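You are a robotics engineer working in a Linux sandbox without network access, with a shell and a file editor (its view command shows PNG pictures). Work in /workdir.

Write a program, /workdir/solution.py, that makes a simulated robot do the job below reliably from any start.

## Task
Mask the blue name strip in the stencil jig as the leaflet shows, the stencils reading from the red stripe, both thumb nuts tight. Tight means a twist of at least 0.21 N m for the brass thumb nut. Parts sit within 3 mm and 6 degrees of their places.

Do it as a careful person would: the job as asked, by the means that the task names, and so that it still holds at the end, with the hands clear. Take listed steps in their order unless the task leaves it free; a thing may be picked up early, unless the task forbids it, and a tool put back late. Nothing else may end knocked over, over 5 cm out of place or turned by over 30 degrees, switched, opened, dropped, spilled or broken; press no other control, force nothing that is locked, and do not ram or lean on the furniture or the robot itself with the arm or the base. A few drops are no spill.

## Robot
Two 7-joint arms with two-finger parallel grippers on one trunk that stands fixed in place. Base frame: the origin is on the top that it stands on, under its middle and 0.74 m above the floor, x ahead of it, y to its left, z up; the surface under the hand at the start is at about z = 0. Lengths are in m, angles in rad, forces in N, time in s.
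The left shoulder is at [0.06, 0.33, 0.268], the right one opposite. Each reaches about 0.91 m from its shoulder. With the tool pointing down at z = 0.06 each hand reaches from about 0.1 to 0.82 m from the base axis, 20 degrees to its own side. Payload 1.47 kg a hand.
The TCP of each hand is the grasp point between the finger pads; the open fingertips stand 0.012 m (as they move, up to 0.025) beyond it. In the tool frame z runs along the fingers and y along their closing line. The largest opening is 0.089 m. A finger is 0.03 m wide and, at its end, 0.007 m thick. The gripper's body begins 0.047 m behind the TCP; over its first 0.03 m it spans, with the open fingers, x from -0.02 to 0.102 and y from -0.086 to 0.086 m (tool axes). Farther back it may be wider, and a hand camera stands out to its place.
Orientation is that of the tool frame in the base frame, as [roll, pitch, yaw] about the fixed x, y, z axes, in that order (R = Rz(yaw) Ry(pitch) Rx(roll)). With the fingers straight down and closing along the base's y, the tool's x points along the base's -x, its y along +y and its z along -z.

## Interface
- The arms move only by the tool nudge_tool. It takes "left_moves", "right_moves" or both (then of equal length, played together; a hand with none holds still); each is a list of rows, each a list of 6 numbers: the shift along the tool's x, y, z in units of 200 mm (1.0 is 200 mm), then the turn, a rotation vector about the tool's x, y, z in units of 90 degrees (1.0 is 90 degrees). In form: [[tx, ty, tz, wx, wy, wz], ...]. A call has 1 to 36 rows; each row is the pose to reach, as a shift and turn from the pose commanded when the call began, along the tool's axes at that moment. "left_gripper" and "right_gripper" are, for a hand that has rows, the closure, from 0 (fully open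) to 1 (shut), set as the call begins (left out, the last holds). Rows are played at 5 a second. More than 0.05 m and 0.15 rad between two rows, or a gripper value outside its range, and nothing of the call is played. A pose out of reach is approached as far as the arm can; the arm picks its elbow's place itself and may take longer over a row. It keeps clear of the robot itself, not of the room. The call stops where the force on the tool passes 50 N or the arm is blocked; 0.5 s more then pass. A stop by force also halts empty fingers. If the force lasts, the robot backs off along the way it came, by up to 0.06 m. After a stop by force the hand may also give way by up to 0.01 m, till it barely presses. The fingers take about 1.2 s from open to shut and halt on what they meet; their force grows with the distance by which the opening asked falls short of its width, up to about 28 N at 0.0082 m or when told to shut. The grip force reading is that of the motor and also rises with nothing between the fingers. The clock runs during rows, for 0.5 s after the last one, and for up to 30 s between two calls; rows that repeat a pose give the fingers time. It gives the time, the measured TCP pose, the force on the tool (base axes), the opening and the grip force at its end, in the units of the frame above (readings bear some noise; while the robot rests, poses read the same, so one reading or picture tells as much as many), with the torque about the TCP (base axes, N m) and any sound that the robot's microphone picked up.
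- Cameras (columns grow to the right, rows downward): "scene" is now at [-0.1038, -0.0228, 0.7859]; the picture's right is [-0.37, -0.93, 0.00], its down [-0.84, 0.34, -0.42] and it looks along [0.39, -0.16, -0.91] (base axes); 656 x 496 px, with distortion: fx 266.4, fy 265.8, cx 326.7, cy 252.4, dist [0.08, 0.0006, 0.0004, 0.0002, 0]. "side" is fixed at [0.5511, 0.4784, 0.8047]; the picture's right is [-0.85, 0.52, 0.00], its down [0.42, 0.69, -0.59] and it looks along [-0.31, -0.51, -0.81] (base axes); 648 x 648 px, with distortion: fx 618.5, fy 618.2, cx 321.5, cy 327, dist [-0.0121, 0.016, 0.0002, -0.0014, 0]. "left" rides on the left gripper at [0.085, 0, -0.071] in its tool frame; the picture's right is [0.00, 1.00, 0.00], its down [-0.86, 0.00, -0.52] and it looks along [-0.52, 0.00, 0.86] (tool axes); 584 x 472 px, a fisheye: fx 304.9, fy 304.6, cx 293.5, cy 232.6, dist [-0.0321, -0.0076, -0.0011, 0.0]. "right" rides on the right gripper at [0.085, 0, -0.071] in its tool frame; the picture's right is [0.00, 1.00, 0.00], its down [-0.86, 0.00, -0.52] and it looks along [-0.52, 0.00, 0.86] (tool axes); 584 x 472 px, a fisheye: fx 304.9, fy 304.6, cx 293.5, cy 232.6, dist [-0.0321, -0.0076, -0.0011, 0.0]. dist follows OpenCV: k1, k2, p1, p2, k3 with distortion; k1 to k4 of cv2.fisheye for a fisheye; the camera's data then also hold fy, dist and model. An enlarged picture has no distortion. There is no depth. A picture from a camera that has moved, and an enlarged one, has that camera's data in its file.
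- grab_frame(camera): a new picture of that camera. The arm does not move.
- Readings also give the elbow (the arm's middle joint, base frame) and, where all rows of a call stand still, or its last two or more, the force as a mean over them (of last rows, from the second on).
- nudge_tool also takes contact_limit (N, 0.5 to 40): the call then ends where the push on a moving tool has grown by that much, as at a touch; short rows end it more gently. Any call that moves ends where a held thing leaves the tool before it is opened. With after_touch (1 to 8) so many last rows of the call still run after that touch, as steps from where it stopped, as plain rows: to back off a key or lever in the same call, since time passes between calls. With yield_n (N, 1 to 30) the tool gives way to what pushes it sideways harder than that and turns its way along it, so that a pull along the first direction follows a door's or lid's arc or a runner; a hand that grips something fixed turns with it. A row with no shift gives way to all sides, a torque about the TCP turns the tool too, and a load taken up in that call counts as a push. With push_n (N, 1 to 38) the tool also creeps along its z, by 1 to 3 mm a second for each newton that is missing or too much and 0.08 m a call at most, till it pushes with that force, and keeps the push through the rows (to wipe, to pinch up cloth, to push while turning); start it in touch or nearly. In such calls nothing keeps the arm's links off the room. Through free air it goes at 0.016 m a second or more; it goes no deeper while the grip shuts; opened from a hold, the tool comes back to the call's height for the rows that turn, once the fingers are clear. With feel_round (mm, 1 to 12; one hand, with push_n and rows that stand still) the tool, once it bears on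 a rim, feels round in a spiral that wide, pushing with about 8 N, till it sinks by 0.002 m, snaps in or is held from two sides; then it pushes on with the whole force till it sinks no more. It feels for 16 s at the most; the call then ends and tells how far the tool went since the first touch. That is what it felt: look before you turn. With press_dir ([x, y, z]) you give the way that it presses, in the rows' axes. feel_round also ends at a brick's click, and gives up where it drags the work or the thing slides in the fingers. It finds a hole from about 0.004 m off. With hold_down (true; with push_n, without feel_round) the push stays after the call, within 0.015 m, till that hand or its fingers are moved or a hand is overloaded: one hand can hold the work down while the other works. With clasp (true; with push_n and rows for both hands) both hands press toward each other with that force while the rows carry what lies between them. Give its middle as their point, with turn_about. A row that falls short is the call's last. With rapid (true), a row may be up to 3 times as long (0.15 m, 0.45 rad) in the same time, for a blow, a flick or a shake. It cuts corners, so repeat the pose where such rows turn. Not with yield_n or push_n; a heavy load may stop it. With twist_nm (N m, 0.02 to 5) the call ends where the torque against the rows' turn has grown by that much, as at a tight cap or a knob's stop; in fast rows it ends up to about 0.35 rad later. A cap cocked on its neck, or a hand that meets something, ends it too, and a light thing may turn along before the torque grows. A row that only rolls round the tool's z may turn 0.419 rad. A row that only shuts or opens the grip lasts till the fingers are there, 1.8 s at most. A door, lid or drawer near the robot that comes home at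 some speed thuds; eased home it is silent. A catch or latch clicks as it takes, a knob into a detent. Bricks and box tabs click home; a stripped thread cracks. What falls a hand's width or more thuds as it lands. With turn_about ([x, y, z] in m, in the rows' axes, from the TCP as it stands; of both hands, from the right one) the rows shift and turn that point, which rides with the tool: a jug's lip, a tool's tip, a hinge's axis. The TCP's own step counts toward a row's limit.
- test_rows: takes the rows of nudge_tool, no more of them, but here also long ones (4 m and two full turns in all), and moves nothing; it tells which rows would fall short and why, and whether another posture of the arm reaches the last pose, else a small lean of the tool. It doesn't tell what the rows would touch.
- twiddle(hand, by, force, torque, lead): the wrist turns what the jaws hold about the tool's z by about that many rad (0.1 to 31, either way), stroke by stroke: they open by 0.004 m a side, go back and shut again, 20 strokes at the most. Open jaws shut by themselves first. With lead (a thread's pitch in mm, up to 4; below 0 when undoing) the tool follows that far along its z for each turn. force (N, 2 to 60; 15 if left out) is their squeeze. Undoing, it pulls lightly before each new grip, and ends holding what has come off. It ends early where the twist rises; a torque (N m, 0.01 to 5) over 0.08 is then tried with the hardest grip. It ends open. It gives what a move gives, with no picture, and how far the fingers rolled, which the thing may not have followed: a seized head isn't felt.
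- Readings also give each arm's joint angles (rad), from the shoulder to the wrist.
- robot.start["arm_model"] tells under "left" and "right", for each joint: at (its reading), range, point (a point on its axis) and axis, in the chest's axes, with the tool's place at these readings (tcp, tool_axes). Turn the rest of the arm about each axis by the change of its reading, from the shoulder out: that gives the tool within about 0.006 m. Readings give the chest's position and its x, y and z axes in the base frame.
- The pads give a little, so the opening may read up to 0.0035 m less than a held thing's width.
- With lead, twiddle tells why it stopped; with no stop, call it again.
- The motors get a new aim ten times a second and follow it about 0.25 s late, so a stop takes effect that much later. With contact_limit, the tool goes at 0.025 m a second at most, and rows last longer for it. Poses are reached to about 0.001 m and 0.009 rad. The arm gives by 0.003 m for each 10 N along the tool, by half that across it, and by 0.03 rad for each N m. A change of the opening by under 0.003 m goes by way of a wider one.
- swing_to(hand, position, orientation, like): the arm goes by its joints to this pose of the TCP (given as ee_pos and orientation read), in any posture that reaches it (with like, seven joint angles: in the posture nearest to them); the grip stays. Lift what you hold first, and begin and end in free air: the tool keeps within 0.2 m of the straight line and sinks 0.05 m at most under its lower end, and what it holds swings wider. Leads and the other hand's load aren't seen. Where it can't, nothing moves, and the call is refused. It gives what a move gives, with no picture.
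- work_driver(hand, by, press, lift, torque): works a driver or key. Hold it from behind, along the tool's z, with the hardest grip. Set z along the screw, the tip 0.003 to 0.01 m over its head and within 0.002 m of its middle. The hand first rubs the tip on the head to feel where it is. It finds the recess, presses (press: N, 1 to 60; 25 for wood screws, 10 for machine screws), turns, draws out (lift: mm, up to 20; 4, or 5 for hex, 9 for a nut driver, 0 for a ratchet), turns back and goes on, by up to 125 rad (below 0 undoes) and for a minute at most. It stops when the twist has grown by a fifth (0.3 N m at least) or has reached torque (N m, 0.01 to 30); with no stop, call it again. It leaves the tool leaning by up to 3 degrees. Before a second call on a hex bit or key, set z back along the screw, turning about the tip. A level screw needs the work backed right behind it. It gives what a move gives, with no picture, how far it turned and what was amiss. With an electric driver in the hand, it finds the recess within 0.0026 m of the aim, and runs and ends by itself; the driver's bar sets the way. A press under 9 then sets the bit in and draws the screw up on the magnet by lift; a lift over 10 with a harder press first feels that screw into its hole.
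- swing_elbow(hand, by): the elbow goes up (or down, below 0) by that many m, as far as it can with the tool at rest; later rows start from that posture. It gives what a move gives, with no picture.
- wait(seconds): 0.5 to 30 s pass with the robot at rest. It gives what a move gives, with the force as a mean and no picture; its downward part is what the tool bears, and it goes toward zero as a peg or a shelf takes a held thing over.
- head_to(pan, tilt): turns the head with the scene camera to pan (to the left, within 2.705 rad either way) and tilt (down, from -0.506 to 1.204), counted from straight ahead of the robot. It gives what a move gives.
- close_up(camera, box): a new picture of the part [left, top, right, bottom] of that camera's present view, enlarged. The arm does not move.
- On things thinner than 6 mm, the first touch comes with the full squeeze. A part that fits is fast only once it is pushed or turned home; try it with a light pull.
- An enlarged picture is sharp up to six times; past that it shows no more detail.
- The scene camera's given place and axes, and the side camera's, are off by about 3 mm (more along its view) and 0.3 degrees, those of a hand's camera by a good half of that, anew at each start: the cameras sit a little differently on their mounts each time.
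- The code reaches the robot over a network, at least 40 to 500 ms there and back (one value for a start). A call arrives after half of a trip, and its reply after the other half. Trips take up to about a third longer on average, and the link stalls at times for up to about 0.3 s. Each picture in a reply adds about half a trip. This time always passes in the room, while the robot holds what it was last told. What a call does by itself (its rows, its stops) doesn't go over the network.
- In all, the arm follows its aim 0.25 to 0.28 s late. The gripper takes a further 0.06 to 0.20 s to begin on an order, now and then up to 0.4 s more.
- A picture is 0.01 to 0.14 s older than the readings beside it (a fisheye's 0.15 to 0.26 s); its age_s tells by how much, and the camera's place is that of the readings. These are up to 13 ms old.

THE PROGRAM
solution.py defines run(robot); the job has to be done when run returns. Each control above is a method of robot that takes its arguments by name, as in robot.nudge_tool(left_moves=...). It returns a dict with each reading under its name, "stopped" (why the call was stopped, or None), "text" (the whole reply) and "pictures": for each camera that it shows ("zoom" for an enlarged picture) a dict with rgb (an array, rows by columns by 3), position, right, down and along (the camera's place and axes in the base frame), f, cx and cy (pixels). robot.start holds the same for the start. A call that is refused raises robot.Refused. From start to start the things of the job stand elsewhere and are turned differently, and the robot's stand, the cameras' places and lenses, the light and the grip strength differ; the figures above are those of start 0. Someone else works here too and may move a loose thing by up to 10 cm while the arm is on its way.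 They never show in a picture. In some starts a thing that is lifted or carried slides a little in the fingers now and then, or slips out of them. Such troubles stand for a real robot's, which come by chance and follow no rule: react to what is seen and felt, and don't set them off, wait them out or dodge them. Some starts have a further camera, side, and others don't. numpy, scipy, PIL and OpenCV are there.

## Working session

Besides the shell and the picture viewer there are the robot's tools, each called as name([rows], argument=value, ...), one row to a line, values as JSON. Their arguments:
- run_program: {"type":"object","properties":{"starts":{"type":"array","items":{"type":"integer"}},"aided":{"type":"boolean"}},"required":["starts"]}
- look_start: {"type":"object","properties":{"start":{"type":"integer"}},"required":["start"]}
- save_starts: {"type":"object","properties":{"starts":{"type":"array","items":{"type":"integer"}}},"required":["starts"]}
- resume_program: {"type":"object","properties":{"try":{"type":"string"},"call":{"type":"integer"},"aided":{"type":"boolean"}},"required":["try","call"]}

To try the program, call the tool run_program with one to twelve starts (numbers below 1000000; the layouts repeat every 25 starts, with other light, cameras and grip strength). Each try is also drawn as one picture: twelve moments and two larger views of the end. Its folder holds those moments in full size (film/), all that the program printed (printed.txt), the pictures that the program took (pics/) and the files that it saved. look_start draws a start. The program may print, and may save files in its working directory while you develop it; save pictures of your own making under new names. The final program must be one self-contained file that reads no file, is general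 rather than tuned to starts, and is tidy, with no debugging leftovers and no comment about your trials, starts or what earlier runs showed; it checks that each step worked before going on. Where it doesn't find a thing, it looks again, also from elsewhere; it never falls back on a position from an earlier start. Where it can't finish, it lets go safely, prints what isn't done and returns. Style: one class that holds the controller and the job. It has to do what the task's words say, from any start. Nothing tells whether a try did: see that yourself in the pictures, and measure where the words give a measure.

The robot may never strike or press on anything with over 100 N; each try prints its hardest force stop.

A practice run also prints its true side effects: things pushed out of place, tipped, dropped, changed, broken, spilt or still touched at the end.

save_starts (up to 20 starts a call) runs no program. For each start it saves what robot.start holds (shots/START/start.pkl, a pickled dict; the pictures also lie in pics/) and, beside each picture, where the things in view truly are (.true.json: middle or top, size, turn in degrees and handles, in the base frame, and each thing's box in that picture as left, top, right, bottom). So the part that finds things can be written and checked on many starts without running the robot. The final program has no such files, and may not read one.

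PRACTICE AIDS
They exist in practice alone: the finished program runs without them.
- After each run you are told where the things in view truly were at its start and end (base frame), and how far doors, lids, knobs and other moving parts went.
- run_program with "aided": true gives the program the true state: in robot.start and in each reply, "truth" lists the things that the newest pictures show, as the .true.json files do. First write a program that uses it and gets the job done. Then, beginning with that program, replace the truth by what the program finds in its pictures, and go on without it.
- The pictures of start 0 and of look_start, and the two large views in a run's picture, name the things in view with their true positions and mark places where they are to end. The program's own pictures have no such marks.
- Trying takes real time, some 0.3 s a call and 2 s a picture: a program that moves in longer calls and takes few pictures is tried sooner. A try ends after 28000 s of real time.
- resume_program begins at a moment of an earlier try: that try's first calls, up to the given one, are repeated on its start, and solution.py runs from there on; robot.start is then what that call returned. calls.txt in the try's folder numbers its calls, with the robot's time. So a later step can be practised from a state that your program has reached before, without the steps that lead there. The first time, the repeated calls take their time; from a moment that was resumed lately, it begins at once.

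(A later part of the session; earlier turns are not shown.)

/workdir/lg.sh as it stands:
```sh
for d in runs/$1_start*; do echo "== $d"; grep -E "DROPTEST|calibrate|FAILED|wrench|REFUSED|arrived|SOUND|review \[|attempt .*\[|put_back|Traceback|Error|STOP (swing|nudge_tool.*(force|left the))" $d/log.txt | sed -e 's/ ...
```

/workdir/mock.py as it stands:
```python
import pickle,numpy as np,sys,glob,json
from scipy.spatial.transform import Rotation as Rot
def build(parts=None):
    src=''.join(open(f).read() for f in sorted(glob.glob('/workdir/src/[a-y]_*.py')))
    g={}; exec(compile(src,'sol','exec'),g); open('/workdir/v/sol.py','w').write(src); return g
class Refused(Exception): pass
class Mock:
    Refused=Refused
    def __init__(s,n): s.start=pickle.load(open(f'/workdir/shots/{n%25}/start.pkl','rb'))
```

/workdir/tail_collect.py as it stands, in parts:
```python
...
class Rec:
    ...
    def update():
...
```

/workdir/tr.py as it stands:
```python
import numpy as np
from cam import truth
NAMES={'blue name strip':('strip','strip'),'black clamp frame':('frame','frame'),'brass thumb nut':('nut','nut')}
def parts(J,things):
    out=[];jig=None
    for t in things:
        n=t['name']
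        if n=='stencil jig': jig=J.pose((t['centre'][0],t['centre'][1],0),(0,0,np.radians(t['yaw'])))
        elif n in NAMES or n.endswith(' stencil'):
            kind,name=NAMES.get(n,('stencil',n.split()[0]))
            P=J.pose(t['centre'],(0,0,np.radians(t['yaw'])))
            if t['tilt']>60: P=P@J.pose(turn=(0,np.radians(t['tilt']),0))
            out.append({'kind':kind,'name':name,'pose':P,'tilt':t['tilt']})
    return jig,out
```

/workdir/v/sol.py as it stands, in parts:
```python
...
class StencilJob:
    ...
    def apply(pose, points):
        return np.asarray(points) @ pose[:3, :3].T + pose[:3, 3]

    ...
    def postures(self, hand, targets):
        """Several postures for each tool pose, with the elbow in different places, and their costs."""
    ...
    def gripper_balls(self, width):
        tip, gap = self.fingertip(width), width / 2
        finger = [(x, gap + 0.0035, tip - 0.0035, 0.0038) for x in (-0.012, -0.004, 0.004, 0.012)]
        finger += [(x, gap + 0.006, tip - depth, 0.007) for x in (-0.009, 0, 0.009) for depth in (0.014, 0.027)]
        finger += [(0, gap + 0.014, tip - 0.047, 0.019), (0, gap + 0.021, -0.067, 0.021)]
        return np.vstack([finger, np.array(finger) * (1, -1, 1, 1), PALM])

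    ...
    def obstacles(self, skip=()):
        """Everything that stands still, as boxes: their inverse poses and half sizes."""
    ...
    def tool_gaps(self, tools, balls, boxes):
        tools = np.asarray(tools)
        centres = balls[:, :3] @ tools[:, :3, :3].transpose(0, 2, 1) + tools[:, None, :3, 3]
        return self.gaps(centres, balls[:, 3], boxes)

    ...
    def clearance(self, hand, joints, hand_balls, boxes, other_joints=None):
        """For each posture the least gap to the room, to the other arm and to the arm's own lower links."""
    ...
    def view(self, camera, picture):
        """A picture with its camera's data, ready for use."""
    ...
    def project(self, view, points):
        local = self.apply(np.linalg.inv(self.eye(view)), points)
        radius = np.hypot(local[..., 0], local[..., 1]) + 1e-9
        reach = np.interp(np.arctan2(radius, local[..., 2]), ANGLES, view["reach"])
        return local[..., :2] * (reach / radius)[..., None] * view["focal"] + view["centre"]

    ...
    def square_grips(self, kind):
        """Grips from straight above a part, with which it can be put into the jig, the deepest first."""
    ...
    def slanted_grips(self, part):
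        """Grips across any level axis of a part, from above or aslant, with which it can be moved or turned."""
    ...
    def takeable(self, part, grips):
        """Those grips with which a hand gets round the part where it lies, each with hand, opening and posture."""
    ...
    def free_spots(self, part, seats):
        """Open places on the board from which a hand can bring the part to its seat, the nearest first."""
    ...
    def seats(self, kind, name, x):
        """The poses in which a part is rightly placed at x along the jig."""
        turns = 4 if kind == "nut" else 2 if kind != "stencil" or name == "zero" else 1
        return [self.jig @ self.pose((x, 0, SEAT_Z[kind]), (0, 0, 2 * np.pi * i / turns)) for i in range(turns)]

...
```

View /workdir/v/m.png

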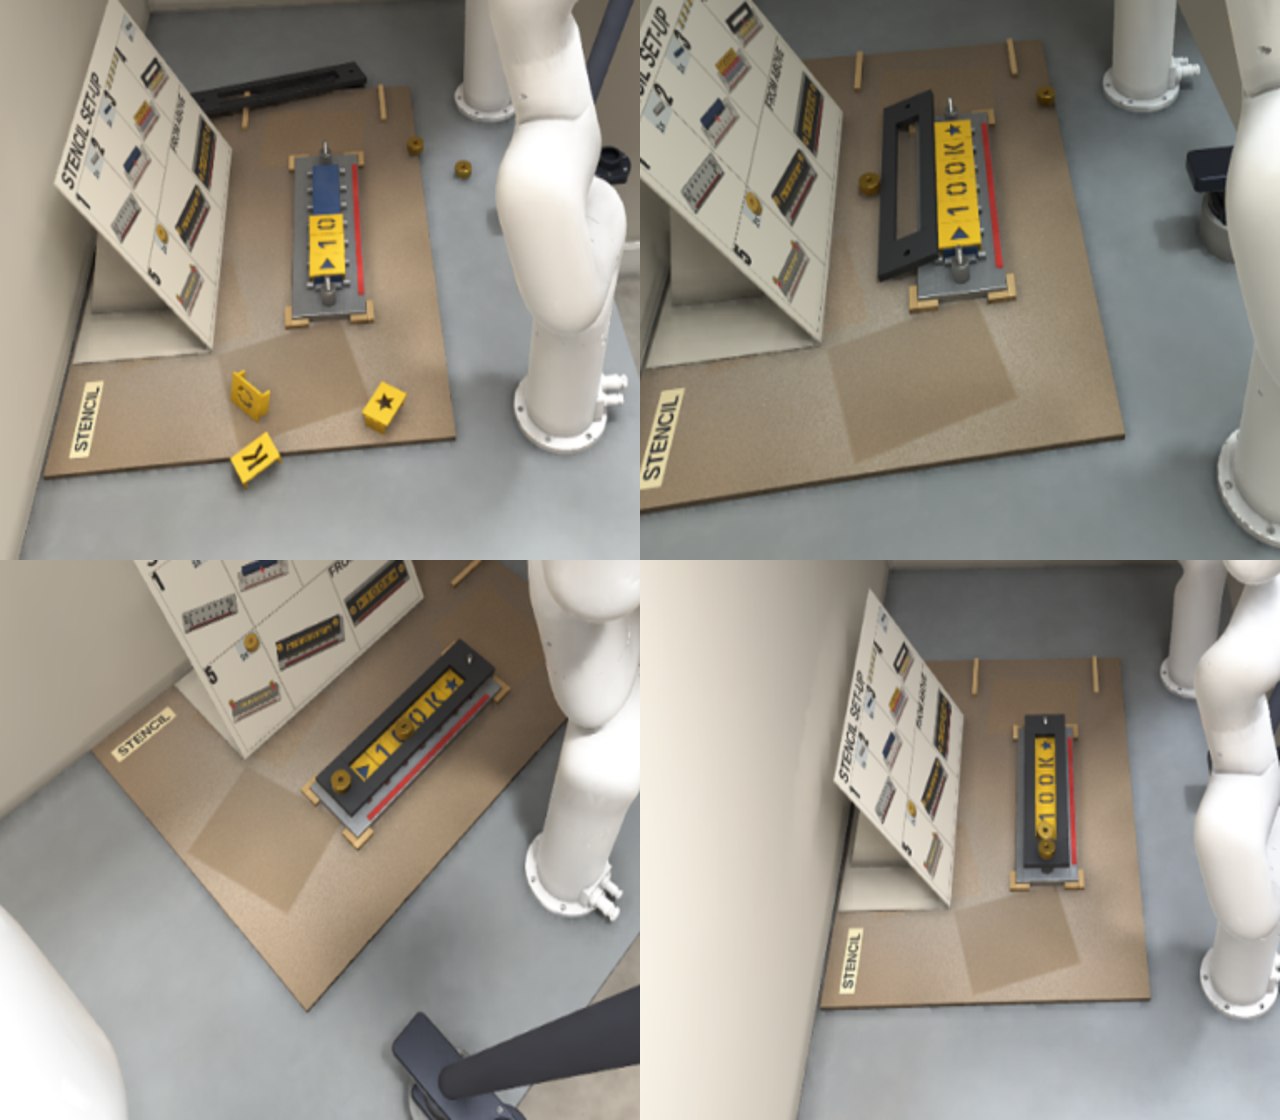

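```bash
cd /workdir; cat t2.py | head -40; cat > snap.py <<'E'
import pickle,numpy as np,copy
from mock import *
def load(run,call=None,g=None):
    g=g or build(); D=pickle.load(open(f'/workdir/runs/{run}/data.pkl','rb'))
    class M:
        Refused=Refused; start=D['start']
    g['StencilJob'].dbg=lambda *a:None
    J=g['StencilJob'](M); call=max(D['snaps']) if call is None else call
    J.__dict__.update(copy.deepcopy(D['snaps'][call])); J.state=dict(D['start'])
    for h in('left','right'): J.state[h+'_joint angles']=g['PARKED']; J.state[h+'_grip_width']=0.089
    return g,J,D
E
python - <<'E'
from snap import *
g,J,D=load('028_start13')
np.set_printoptions(precision=3,suppress=True)
p=J.loose[0]; print(p['pose'],p['edges'])
import json
print([t for t in json.load(open('shots/13/pics/000_side.true.json'))['things'] if 'nut' in t['name']])
for name,grips in(('sq',J.square_grips('nut')),('sl',J.slanted_grips(p))):
    boxes=J.obstacles([p])
    tools=np.array([p['pose']@x['tool'] for x in grips]); balls=np.vstack([J.gripper_balls(0.038),J.gripper_balls(0.03)])
    fits=J.tool_gaps(tools,balls,boxes)>0.001
    print(name,len(grips),fits.sum())
    for h in('left','right'):
        q,c=J.postures(h,tools[fits]); ok=np.isfinite(c)
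        gap=np.full(c.shape,-1.0); gap[ok]=J.clearance(h,q[ok],balls,boxes,g['PARKED']) if ok.any() else 0
        print(h,ok.any(1).sum(),np.sort(gap.max(1))[::-1][:10])
    print(len(J.takeable(p,grips)))
E
```

```text
from mock import *
from tr import *
import time
np.set_printoptions(precision=2,suppress=True,linewidth=150)
g=build()
for s in range(25):
    J=g['StencilJob'](Mock(s)); J.jig,J.loose=parts(J,truth(s)); t=time.time(); line=[]
    order=[('strip',0)]+[(n,-0.1+0.04*k) for k,n in enumerate(g['LEAFLET'])]+[('frame',0),('nut',-0.146),('nut',0.146)]
    for name,x in order:
        p=[p for p in J.loose if p['name']==name][0]; seats=J.seats(p['kind'],name,x)
        if p['kind']=='frame': p['pose'][2,3]=max(p['pose'][2,3],0.016)
        pl=J.plan_direct(p,seats)
        if pl is None or pl['cost']>2.5:
            d=J.plan_detour(p,seats)
            line.append(f"\n    [{name} {p['pose'][:3,3]} direct {pl and round(pl['cost'],1)} detour "+(f"{d['hand'][0]} {d['cost']:.1f} w{d['width']} z{(p['pose']@d['tool'])[:3,2]} -> {d['goal'][:3,3]} up {d['goal'][2,2]:.2f}" if d else 'NONE')+']')
        else: line.append(f"{pl['hand'][0]}{pl['cost']:.1f}")
        J.loose=[o for o in J.loose if o is not p]; p['pose']=seats[0]; J.seated.append(p)
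    print(s,f'{time.time()-t:.1f}s',' '.join(line))
[[-0.09   0.013 -0.996  0.141]
 [ 0.996  0.015 -0.09  -0.271]
 [ 0.014 -1.    -0.015  0.014]
 [ 0.     0.     0.     1.   ]] 0.8525065311270492
[{'name': 'brass thumb nut', 'centre': [0.457, -0.292, 0.018], 'size': [0.03, 0.03, 0.017], 'yaw': -67.0, 'tilt': 0, 'foot_top_z': [0.009, 0.026], 'box': [489, 318, 508, 336]}, {'name': 'brass thumb nut', 'centre': [0.141, -0.27, 0.015], 'size': [0.03, 0.03, 0.017], 'yaw': -85.0, 'tilt': 90, 'foot_top_z': [-0.004, 0.034], 'box': [407, 482, 428, 498]}]
sq 24 0Traceback (most recent call last):
  File "<stdin>", line 13, in <module>
  File "sol", line 248, in postures
ValueError: cannot reshape array of size 0 into shape (0,newaxis,7)
```

```bash
cd /workdir; python - <<'E'
from snap import *
import json,glob
for s in sorted(int(p.split('/')[-1]) for p in glob.glob('shots/*')):
    T={ (t['name'],tuple(t['centre'])):t for c in('side','scene','left','right') for t in json.load(open(f'shots/{s}/pics/000_{c}.true.json'))['things']}
    odd=[(t['name'],t['centre'],t['tilt']) for t in T.values() if t['tilt']>17 and 'leaflet' not in t['name']]
    if odd: print(s,s%25,odd)
g,J,D=load('028_start13')
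np.set_printoptions(precision=3,suppress=True,linewidth=160)
p=J.loose[0]
grips=J.slanted_grips(p)
boxes=J.obstacles([p])
tools=np.array([p['pose']@x['tool'] for x in grips]); balls=np.vstack([J.gripper_balls(0.038),J.gripper_balls(0.03)])
fits=J.tool_gaps(tools,balls,boxes)>0.001
print(len(grips),fits.sum())
for h in('left','right'):
    q,c=J.postures(h,tools[fits]); ok=np.isfinite(c)
    gap=np.full(c.shape,-1.0); gap[ok]=J.clearance(h,q[ok],balls,boxes,g['PARKED']) if ok.any() else 0
    print(h,ok.any(1).sum())
    for t,gp in zip(tools[fits],gap.max(1)):
        if gp>-0.03: print('  ',t[:3,2],t[:3,0],round(gp*1000))
T=J.takeable(p,grips); print([(t['hand'],(p['pose']@t['tool'])[:3,2],round(t['cost'],1)) for t in T])
print(len(J.free_spots(p,J.seats('nut','nut',0.146))))
E
```

```text
6 6 [('brass thumb nut', [0.141, -0.148, 0.015], 90)]
9 9 [('one stencil', [0.445, 0.429, 0.017], 73)]
11 11 [('arrow stencil', [0.19, 0.041, 0.014], 19)]
12 12 [('letter stencil', [0.412, 0.427, 0.015], 26)]
13 13 [('brass thumb nut', [0.141, -0.27, 0.015], 90)]
20 20 [('zero stencil', [0.134, 0.155, 0.014], 22)]
34 9 [('one stencil', [0.445, 0.429, 0.017], 73)]
37 12 [('letter stencil', [0.412, 0.427, 0.015], 26)]
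60012 12 [('letter stencil', [0.412, 0.427, 0.015], 26)]
900020 20 [('zero stencil', [0.134, 0.155, 0.014], 22)]
42 24
left 24
   [-0.294 -0.027 -0.955] [ 0.951  0.086 -0.296] -7
   [-0.294 -0.027 -0.955] [ 0.951  0.086 -0.296] -4
right 0
[]
28
```

```bash
cd /workdir; f(){ sed -n "/^#$2 /,\$p" runs/028_start$1/log.txt | grep -vE "POSTURE|as much as|the twist at" | sed -e 's/stopped\( in row [0-9]*\)\? (\(left\|right\) hand)//' -e 's/; the commanded.*//' | cut -c1-150 | head -$3; }; f 42 409 22; f 800016 317 14; ls runs/028_start42/pics | wc -l; ls runs/028_start42/pics | sed -n '200,216p'; cat runs/028_start42/pics/$(ls runs/028_start42/pics | grep json | sed -n 100p) | head -c 700
```

```text
#409 t696 DROPTEST nut 0.64 [-11.   -6.  131.3]
#409 t696 attempt nut [[0.365, -0.298, 0.0]]
#412 t699 scan right known 9 doubtful []
#415 t704 scan right known 9 doubtful []
#418 t708 scan right known 9 doubtful []
#421 t713 scan right known 9 doubtful []
#424 t717 scan right known 9 doubtful []
#428 t725 scan right known 9 doubtful []
#432 t733 scan right known 9 doubtful []
#436 t740 scan right known 9 doubtful []
#436 t740 survey nut:0.90/0.95
#436 t740 plan nut left DETOUR 2.03 [ 207.4 -408.4   17.7]
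#442 t755 seen nut 0.85 0.91 err [-0.3  0.6 -0.1] brass tilt 3/0
#442 t755 plan nut left DETOUR 1.39 [ 208.7 -408.4   17.9]
#446 t763 shows nut 0.80 [ 0.   0.1 -0.5 -5. ]
#449 t769 lifted [-0.8, -0.1, -0.4] 27.7
#453 t777 held 0.72 n18 [-0.7  0.3 -0. ] [ -4.9 -70.8   0.7] err [-0.7  1.5 -0.2] brass tilt 4/4 w 0.0298
#455 t785 lowered -0.1 [1.  0.1 0.7] [0. 3. 2.]
#459 t789 attempt nut ok
#459 t789 plan nut left DETOUR 1.13 [ 250.7 -309.    18.3]
#462 t795 seen nut 0.81 0.90 err [-0.7  0.4 -0.2] brass tilt 2/0
#462 t795 plan nut left DETOUR 1.33 [ 251.3 -309.6   17.8]
#317 t492 DROPTEST nut 0.84 [-94.3   8.3 127.6]
#317 t492 attempt nut [[0.38, 0.085, 0.0]]
#320 t496 scan left known 9 doubtful []
#325 t507 scan right known 9 doubtful []
#328 t511 scan right known 9 doubtful []
#331 t515 scan right known 9 doubtful []
#337 t529 scan left known 9 doubtful []
#342 t542 scan right known 9 doubtful []
#347 t554 scan left known 9 doubtful []
#352 t565 scan right known 9 doubtful []
#352 t565 survey nut:0.86/0.92
#352 t565 plan nut left DETOUR 1.98 [  90.1 -206.3    8.6]
#360 t582 seen nut 0.89 0.96 err [ 0.   1.1 -0.5] brass tilt 0/0
#360 t582 plan nut left DETOUR 1.35 [  92.  -204.9    8.5]
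444
403_zoom.png
406_right.json
406_right.png
411_right.json
411_right.png
422_right.json
422_right.png
423_zoom.json
423_zoom.png
426_right.json
426_right.png
431_right.json
431_right.png
438_right.json
438_right.png
444_right.json
444_right.png
{"position": [0.3986, -0.2623, 0.2971], "right": [0.8656, -0.5008, 0.0022], "down": [-0.4795, -0.8275, 0.2924], "along": [-0.1446, -0.2542, -0.9563], "f": 1399.5, "cx": 49.5, "cy": 7.3, "age_s": 0.183}
```

```bash
cd /workdir; cat > pic.py <<'E'
import json,glob,numpy as np
from PIL import Image
def picture(run,n):
    f=[p for p in glob.glob(f'/workdir/runs/{run}/pics/{n:03d}_*.png')][0]
    d=json.load(open(f[:-3]+'json')); d['rgb']=np.array(Image.open(f).convert('RGB')); return d
def getview(J,D,run,n):
    rec=[p for p in D['pics'] if p['n']==n][0]; p=dict(rec['pic']); p['rgb']=picture(run,n)['rgb']
    J.state[rec['camera']+'_grip_width']=rec['w']
    return J.view(rec['camera'],p),rec
def montage(ims,cols,size,out='/workdir/v/m.png'):
    m=Image.new('RGB',(cols*size,-(-len(ims)//cols)*size))
    for i,im in enumerate(ims):
        im=Image.fromarray(np.clip(im,0,255).astype(np.uint8)); im.thumbnail((size,size)) if max(im.size)>size else None
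        if max(im.size)<size: im=im.resize((size*im.width//max(im.size),size*im.height//max(im.size)),Image.BICUBIC)
        m.paste(im,(i%cols*size,i//cols*size))
    m.save(out)
E
python - <<'E'
from snap import *; from pic import *
import cv2
ims=[]
for run,ns in(('028_start42',(411,414,420,423)),('028_start800016',(319,324,327,330))):
    g,J,D=load(run)
    print([p['n'] for p in D['pics'] if ns[0]-3<p['n']<ns[-1]+3])
    L=[p['n'] for p in D['pics'] if ns[0]-1<=p['n']<=ns[-1]+8 and 'dist' in p['pic']][:4]
    for n in L:
        v,rec=getview(J,D,run,n); c=J.project(v,J.apply(J.jig,(-0.04,0,0.05))).astype(int); x,y=np.clip(c-70,0,330)
        ims.append(picture(run,n)['rgb'][y:y+140,x:x+140])
for run,ns in(('028_start900020',(393,397,404,458)),('028_start999024',(438,442,449,531))):
    for n in ns: ims.append(picture(run,n)['rgb'])
montage(ims,4,380)
E
```

```text
[412, 415, 418, 421, 424]Traceback (most recent call last):
  File "<stdin>", line 9, in <module>
  File "/workdir/pic.py", line 7, in getview
    rec=[p for p in D['pics'] if p['n']==n][0]; p=dict(rec['pic']); p['rgb']=picture(run,n)['rgb']
                                                                             ~~~~~~~^^^^^^^
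  File "/workdir/pic.py", line 4, in picture
    f=[p for p in glob.glob(f'/workdir/runs/{run}/pics/{n:03d}_*.png')][0]
      ~~~~~~~~~~~~~~~~~~~~~~~~~~~~~~~~~~~~~~~~~~~~~~~~~~~~~~~~~~~~~~~~~^^^
IndexError: list index out of range
```

```bash
cd /workdir; sed -i 's/{n:03d}_/{n-1:03d}_/' pic.py; ls runs/028_start42/pics | grep png | sed -n '98,112p' | tr '\n' ' '; python - <<'E'
from snap import *; from pic import *
g,J,D=load('028_start42'); print([p['n'] for p in D['pics']][96:114]); print(len(D['pics']))
E
ls runs/028_start42/pics | grep -c png; sed -n 405,420p runs/028_start42/calls.txt
```

```text
401_zoom.png 402_zoom.png 403_zoom.png 406_right.png 411_right.png 422_right.png 423_zoom.png 426_right.png 431_right.png 438_right.png 444_right.png 447_zoom.png 452_zoom.png 463_right.png 466_right.png [358, 362, 373, 374, 377, 381, 388, 394, 397, 401, 412, 415, 418, 421, 424, 428, 432, 436]
218
222
405 690.0 s nudge_tool
406 691.5 s swing_to
407 692.8 s nudge_tool
408 694.7 s wait
409 696.4 s nudge_tool
410 697.8 s swing_to
411 699.4 s swing_to
412 699.9 s grab_frame
413 701.7 s swing_to
414 704.4 s swing_to
415 704.9 s grab_frame
416 706.6 s swing_to
417 708.4 s swing_to
418 708.9 s grab_frame
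419 710.5 s swing_to
420 712.6 s swing_to
```

```bash
cd /workdir; cat > pic.py <<'E'
import json,glob,numpy as np,os
from PIL import Image
def rgb(run,D,n):
    fs=sorted((f for f in glob.glob(f'/workdir/runs/{run}/pics/*.png') if not os.path.basename(f).startswith('000_')),key=lambda f:int(os.path.basename(f).split('_')[0]))
    if len(fs)!=len(D['pics']): print('count differs',len(fs),len(D['pics']))
    i=[p['n'] for p in D['pics']].index(n); return np.array(Image.open(fs[i]).convert('RGB'))
def getview(J,D,run,n):
    rec=[p for p in D['pics'] if p['n']==n][0]; p=dict(rec['pic']); p['rgb']=rgb(run,D,n)
    J.state[rec['camera']+'_grip_width']=rec['w']
    return J.view(rec['camera'],p),rec
def montage(ims,cols,size,out='/workdir/v/m.png'):
    m=Image.new('RGB',(cols*size,-(-len(ims)//cols)*size))
    for i,im in enumerate(ims):
        im=Image.fromarray(np.clip(im,0,255).astype(np.uint8))
        im=im.resize((size*im.width//max(im.size),size*im.height//max(im.size)),Image.BICUBIC)
        m.paste(im,(i%cols*size,i//cols*size))
    m.save(out)
E
python - <<'E'
from snap import *; from pic import *
ims=[]
for run,ns in(('028_start42',(412,415,421,424)),('028_start800016',(320,325,328,331))):
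    g,J,D=load(run)
    for n in ns:
        v,rec=getview(J,D,run,n); c=J.project(v,J.apply(J.jig,(-0.04,0,0.05))).astype(int); x,y=np.clip(c-70,0,330)
        ims.append(rgb(run,D,n)[y:y+140,x:x+140])
for run,ns in(('028_start900020',(393,397,404,458)),('028_start999024',(438,442,449,531))):
    g,J,D=load(run)
    for n in ns: ims.append(rgb(run,D,n))
montage(ims,4,360)
E
```

```text
(no output)
```

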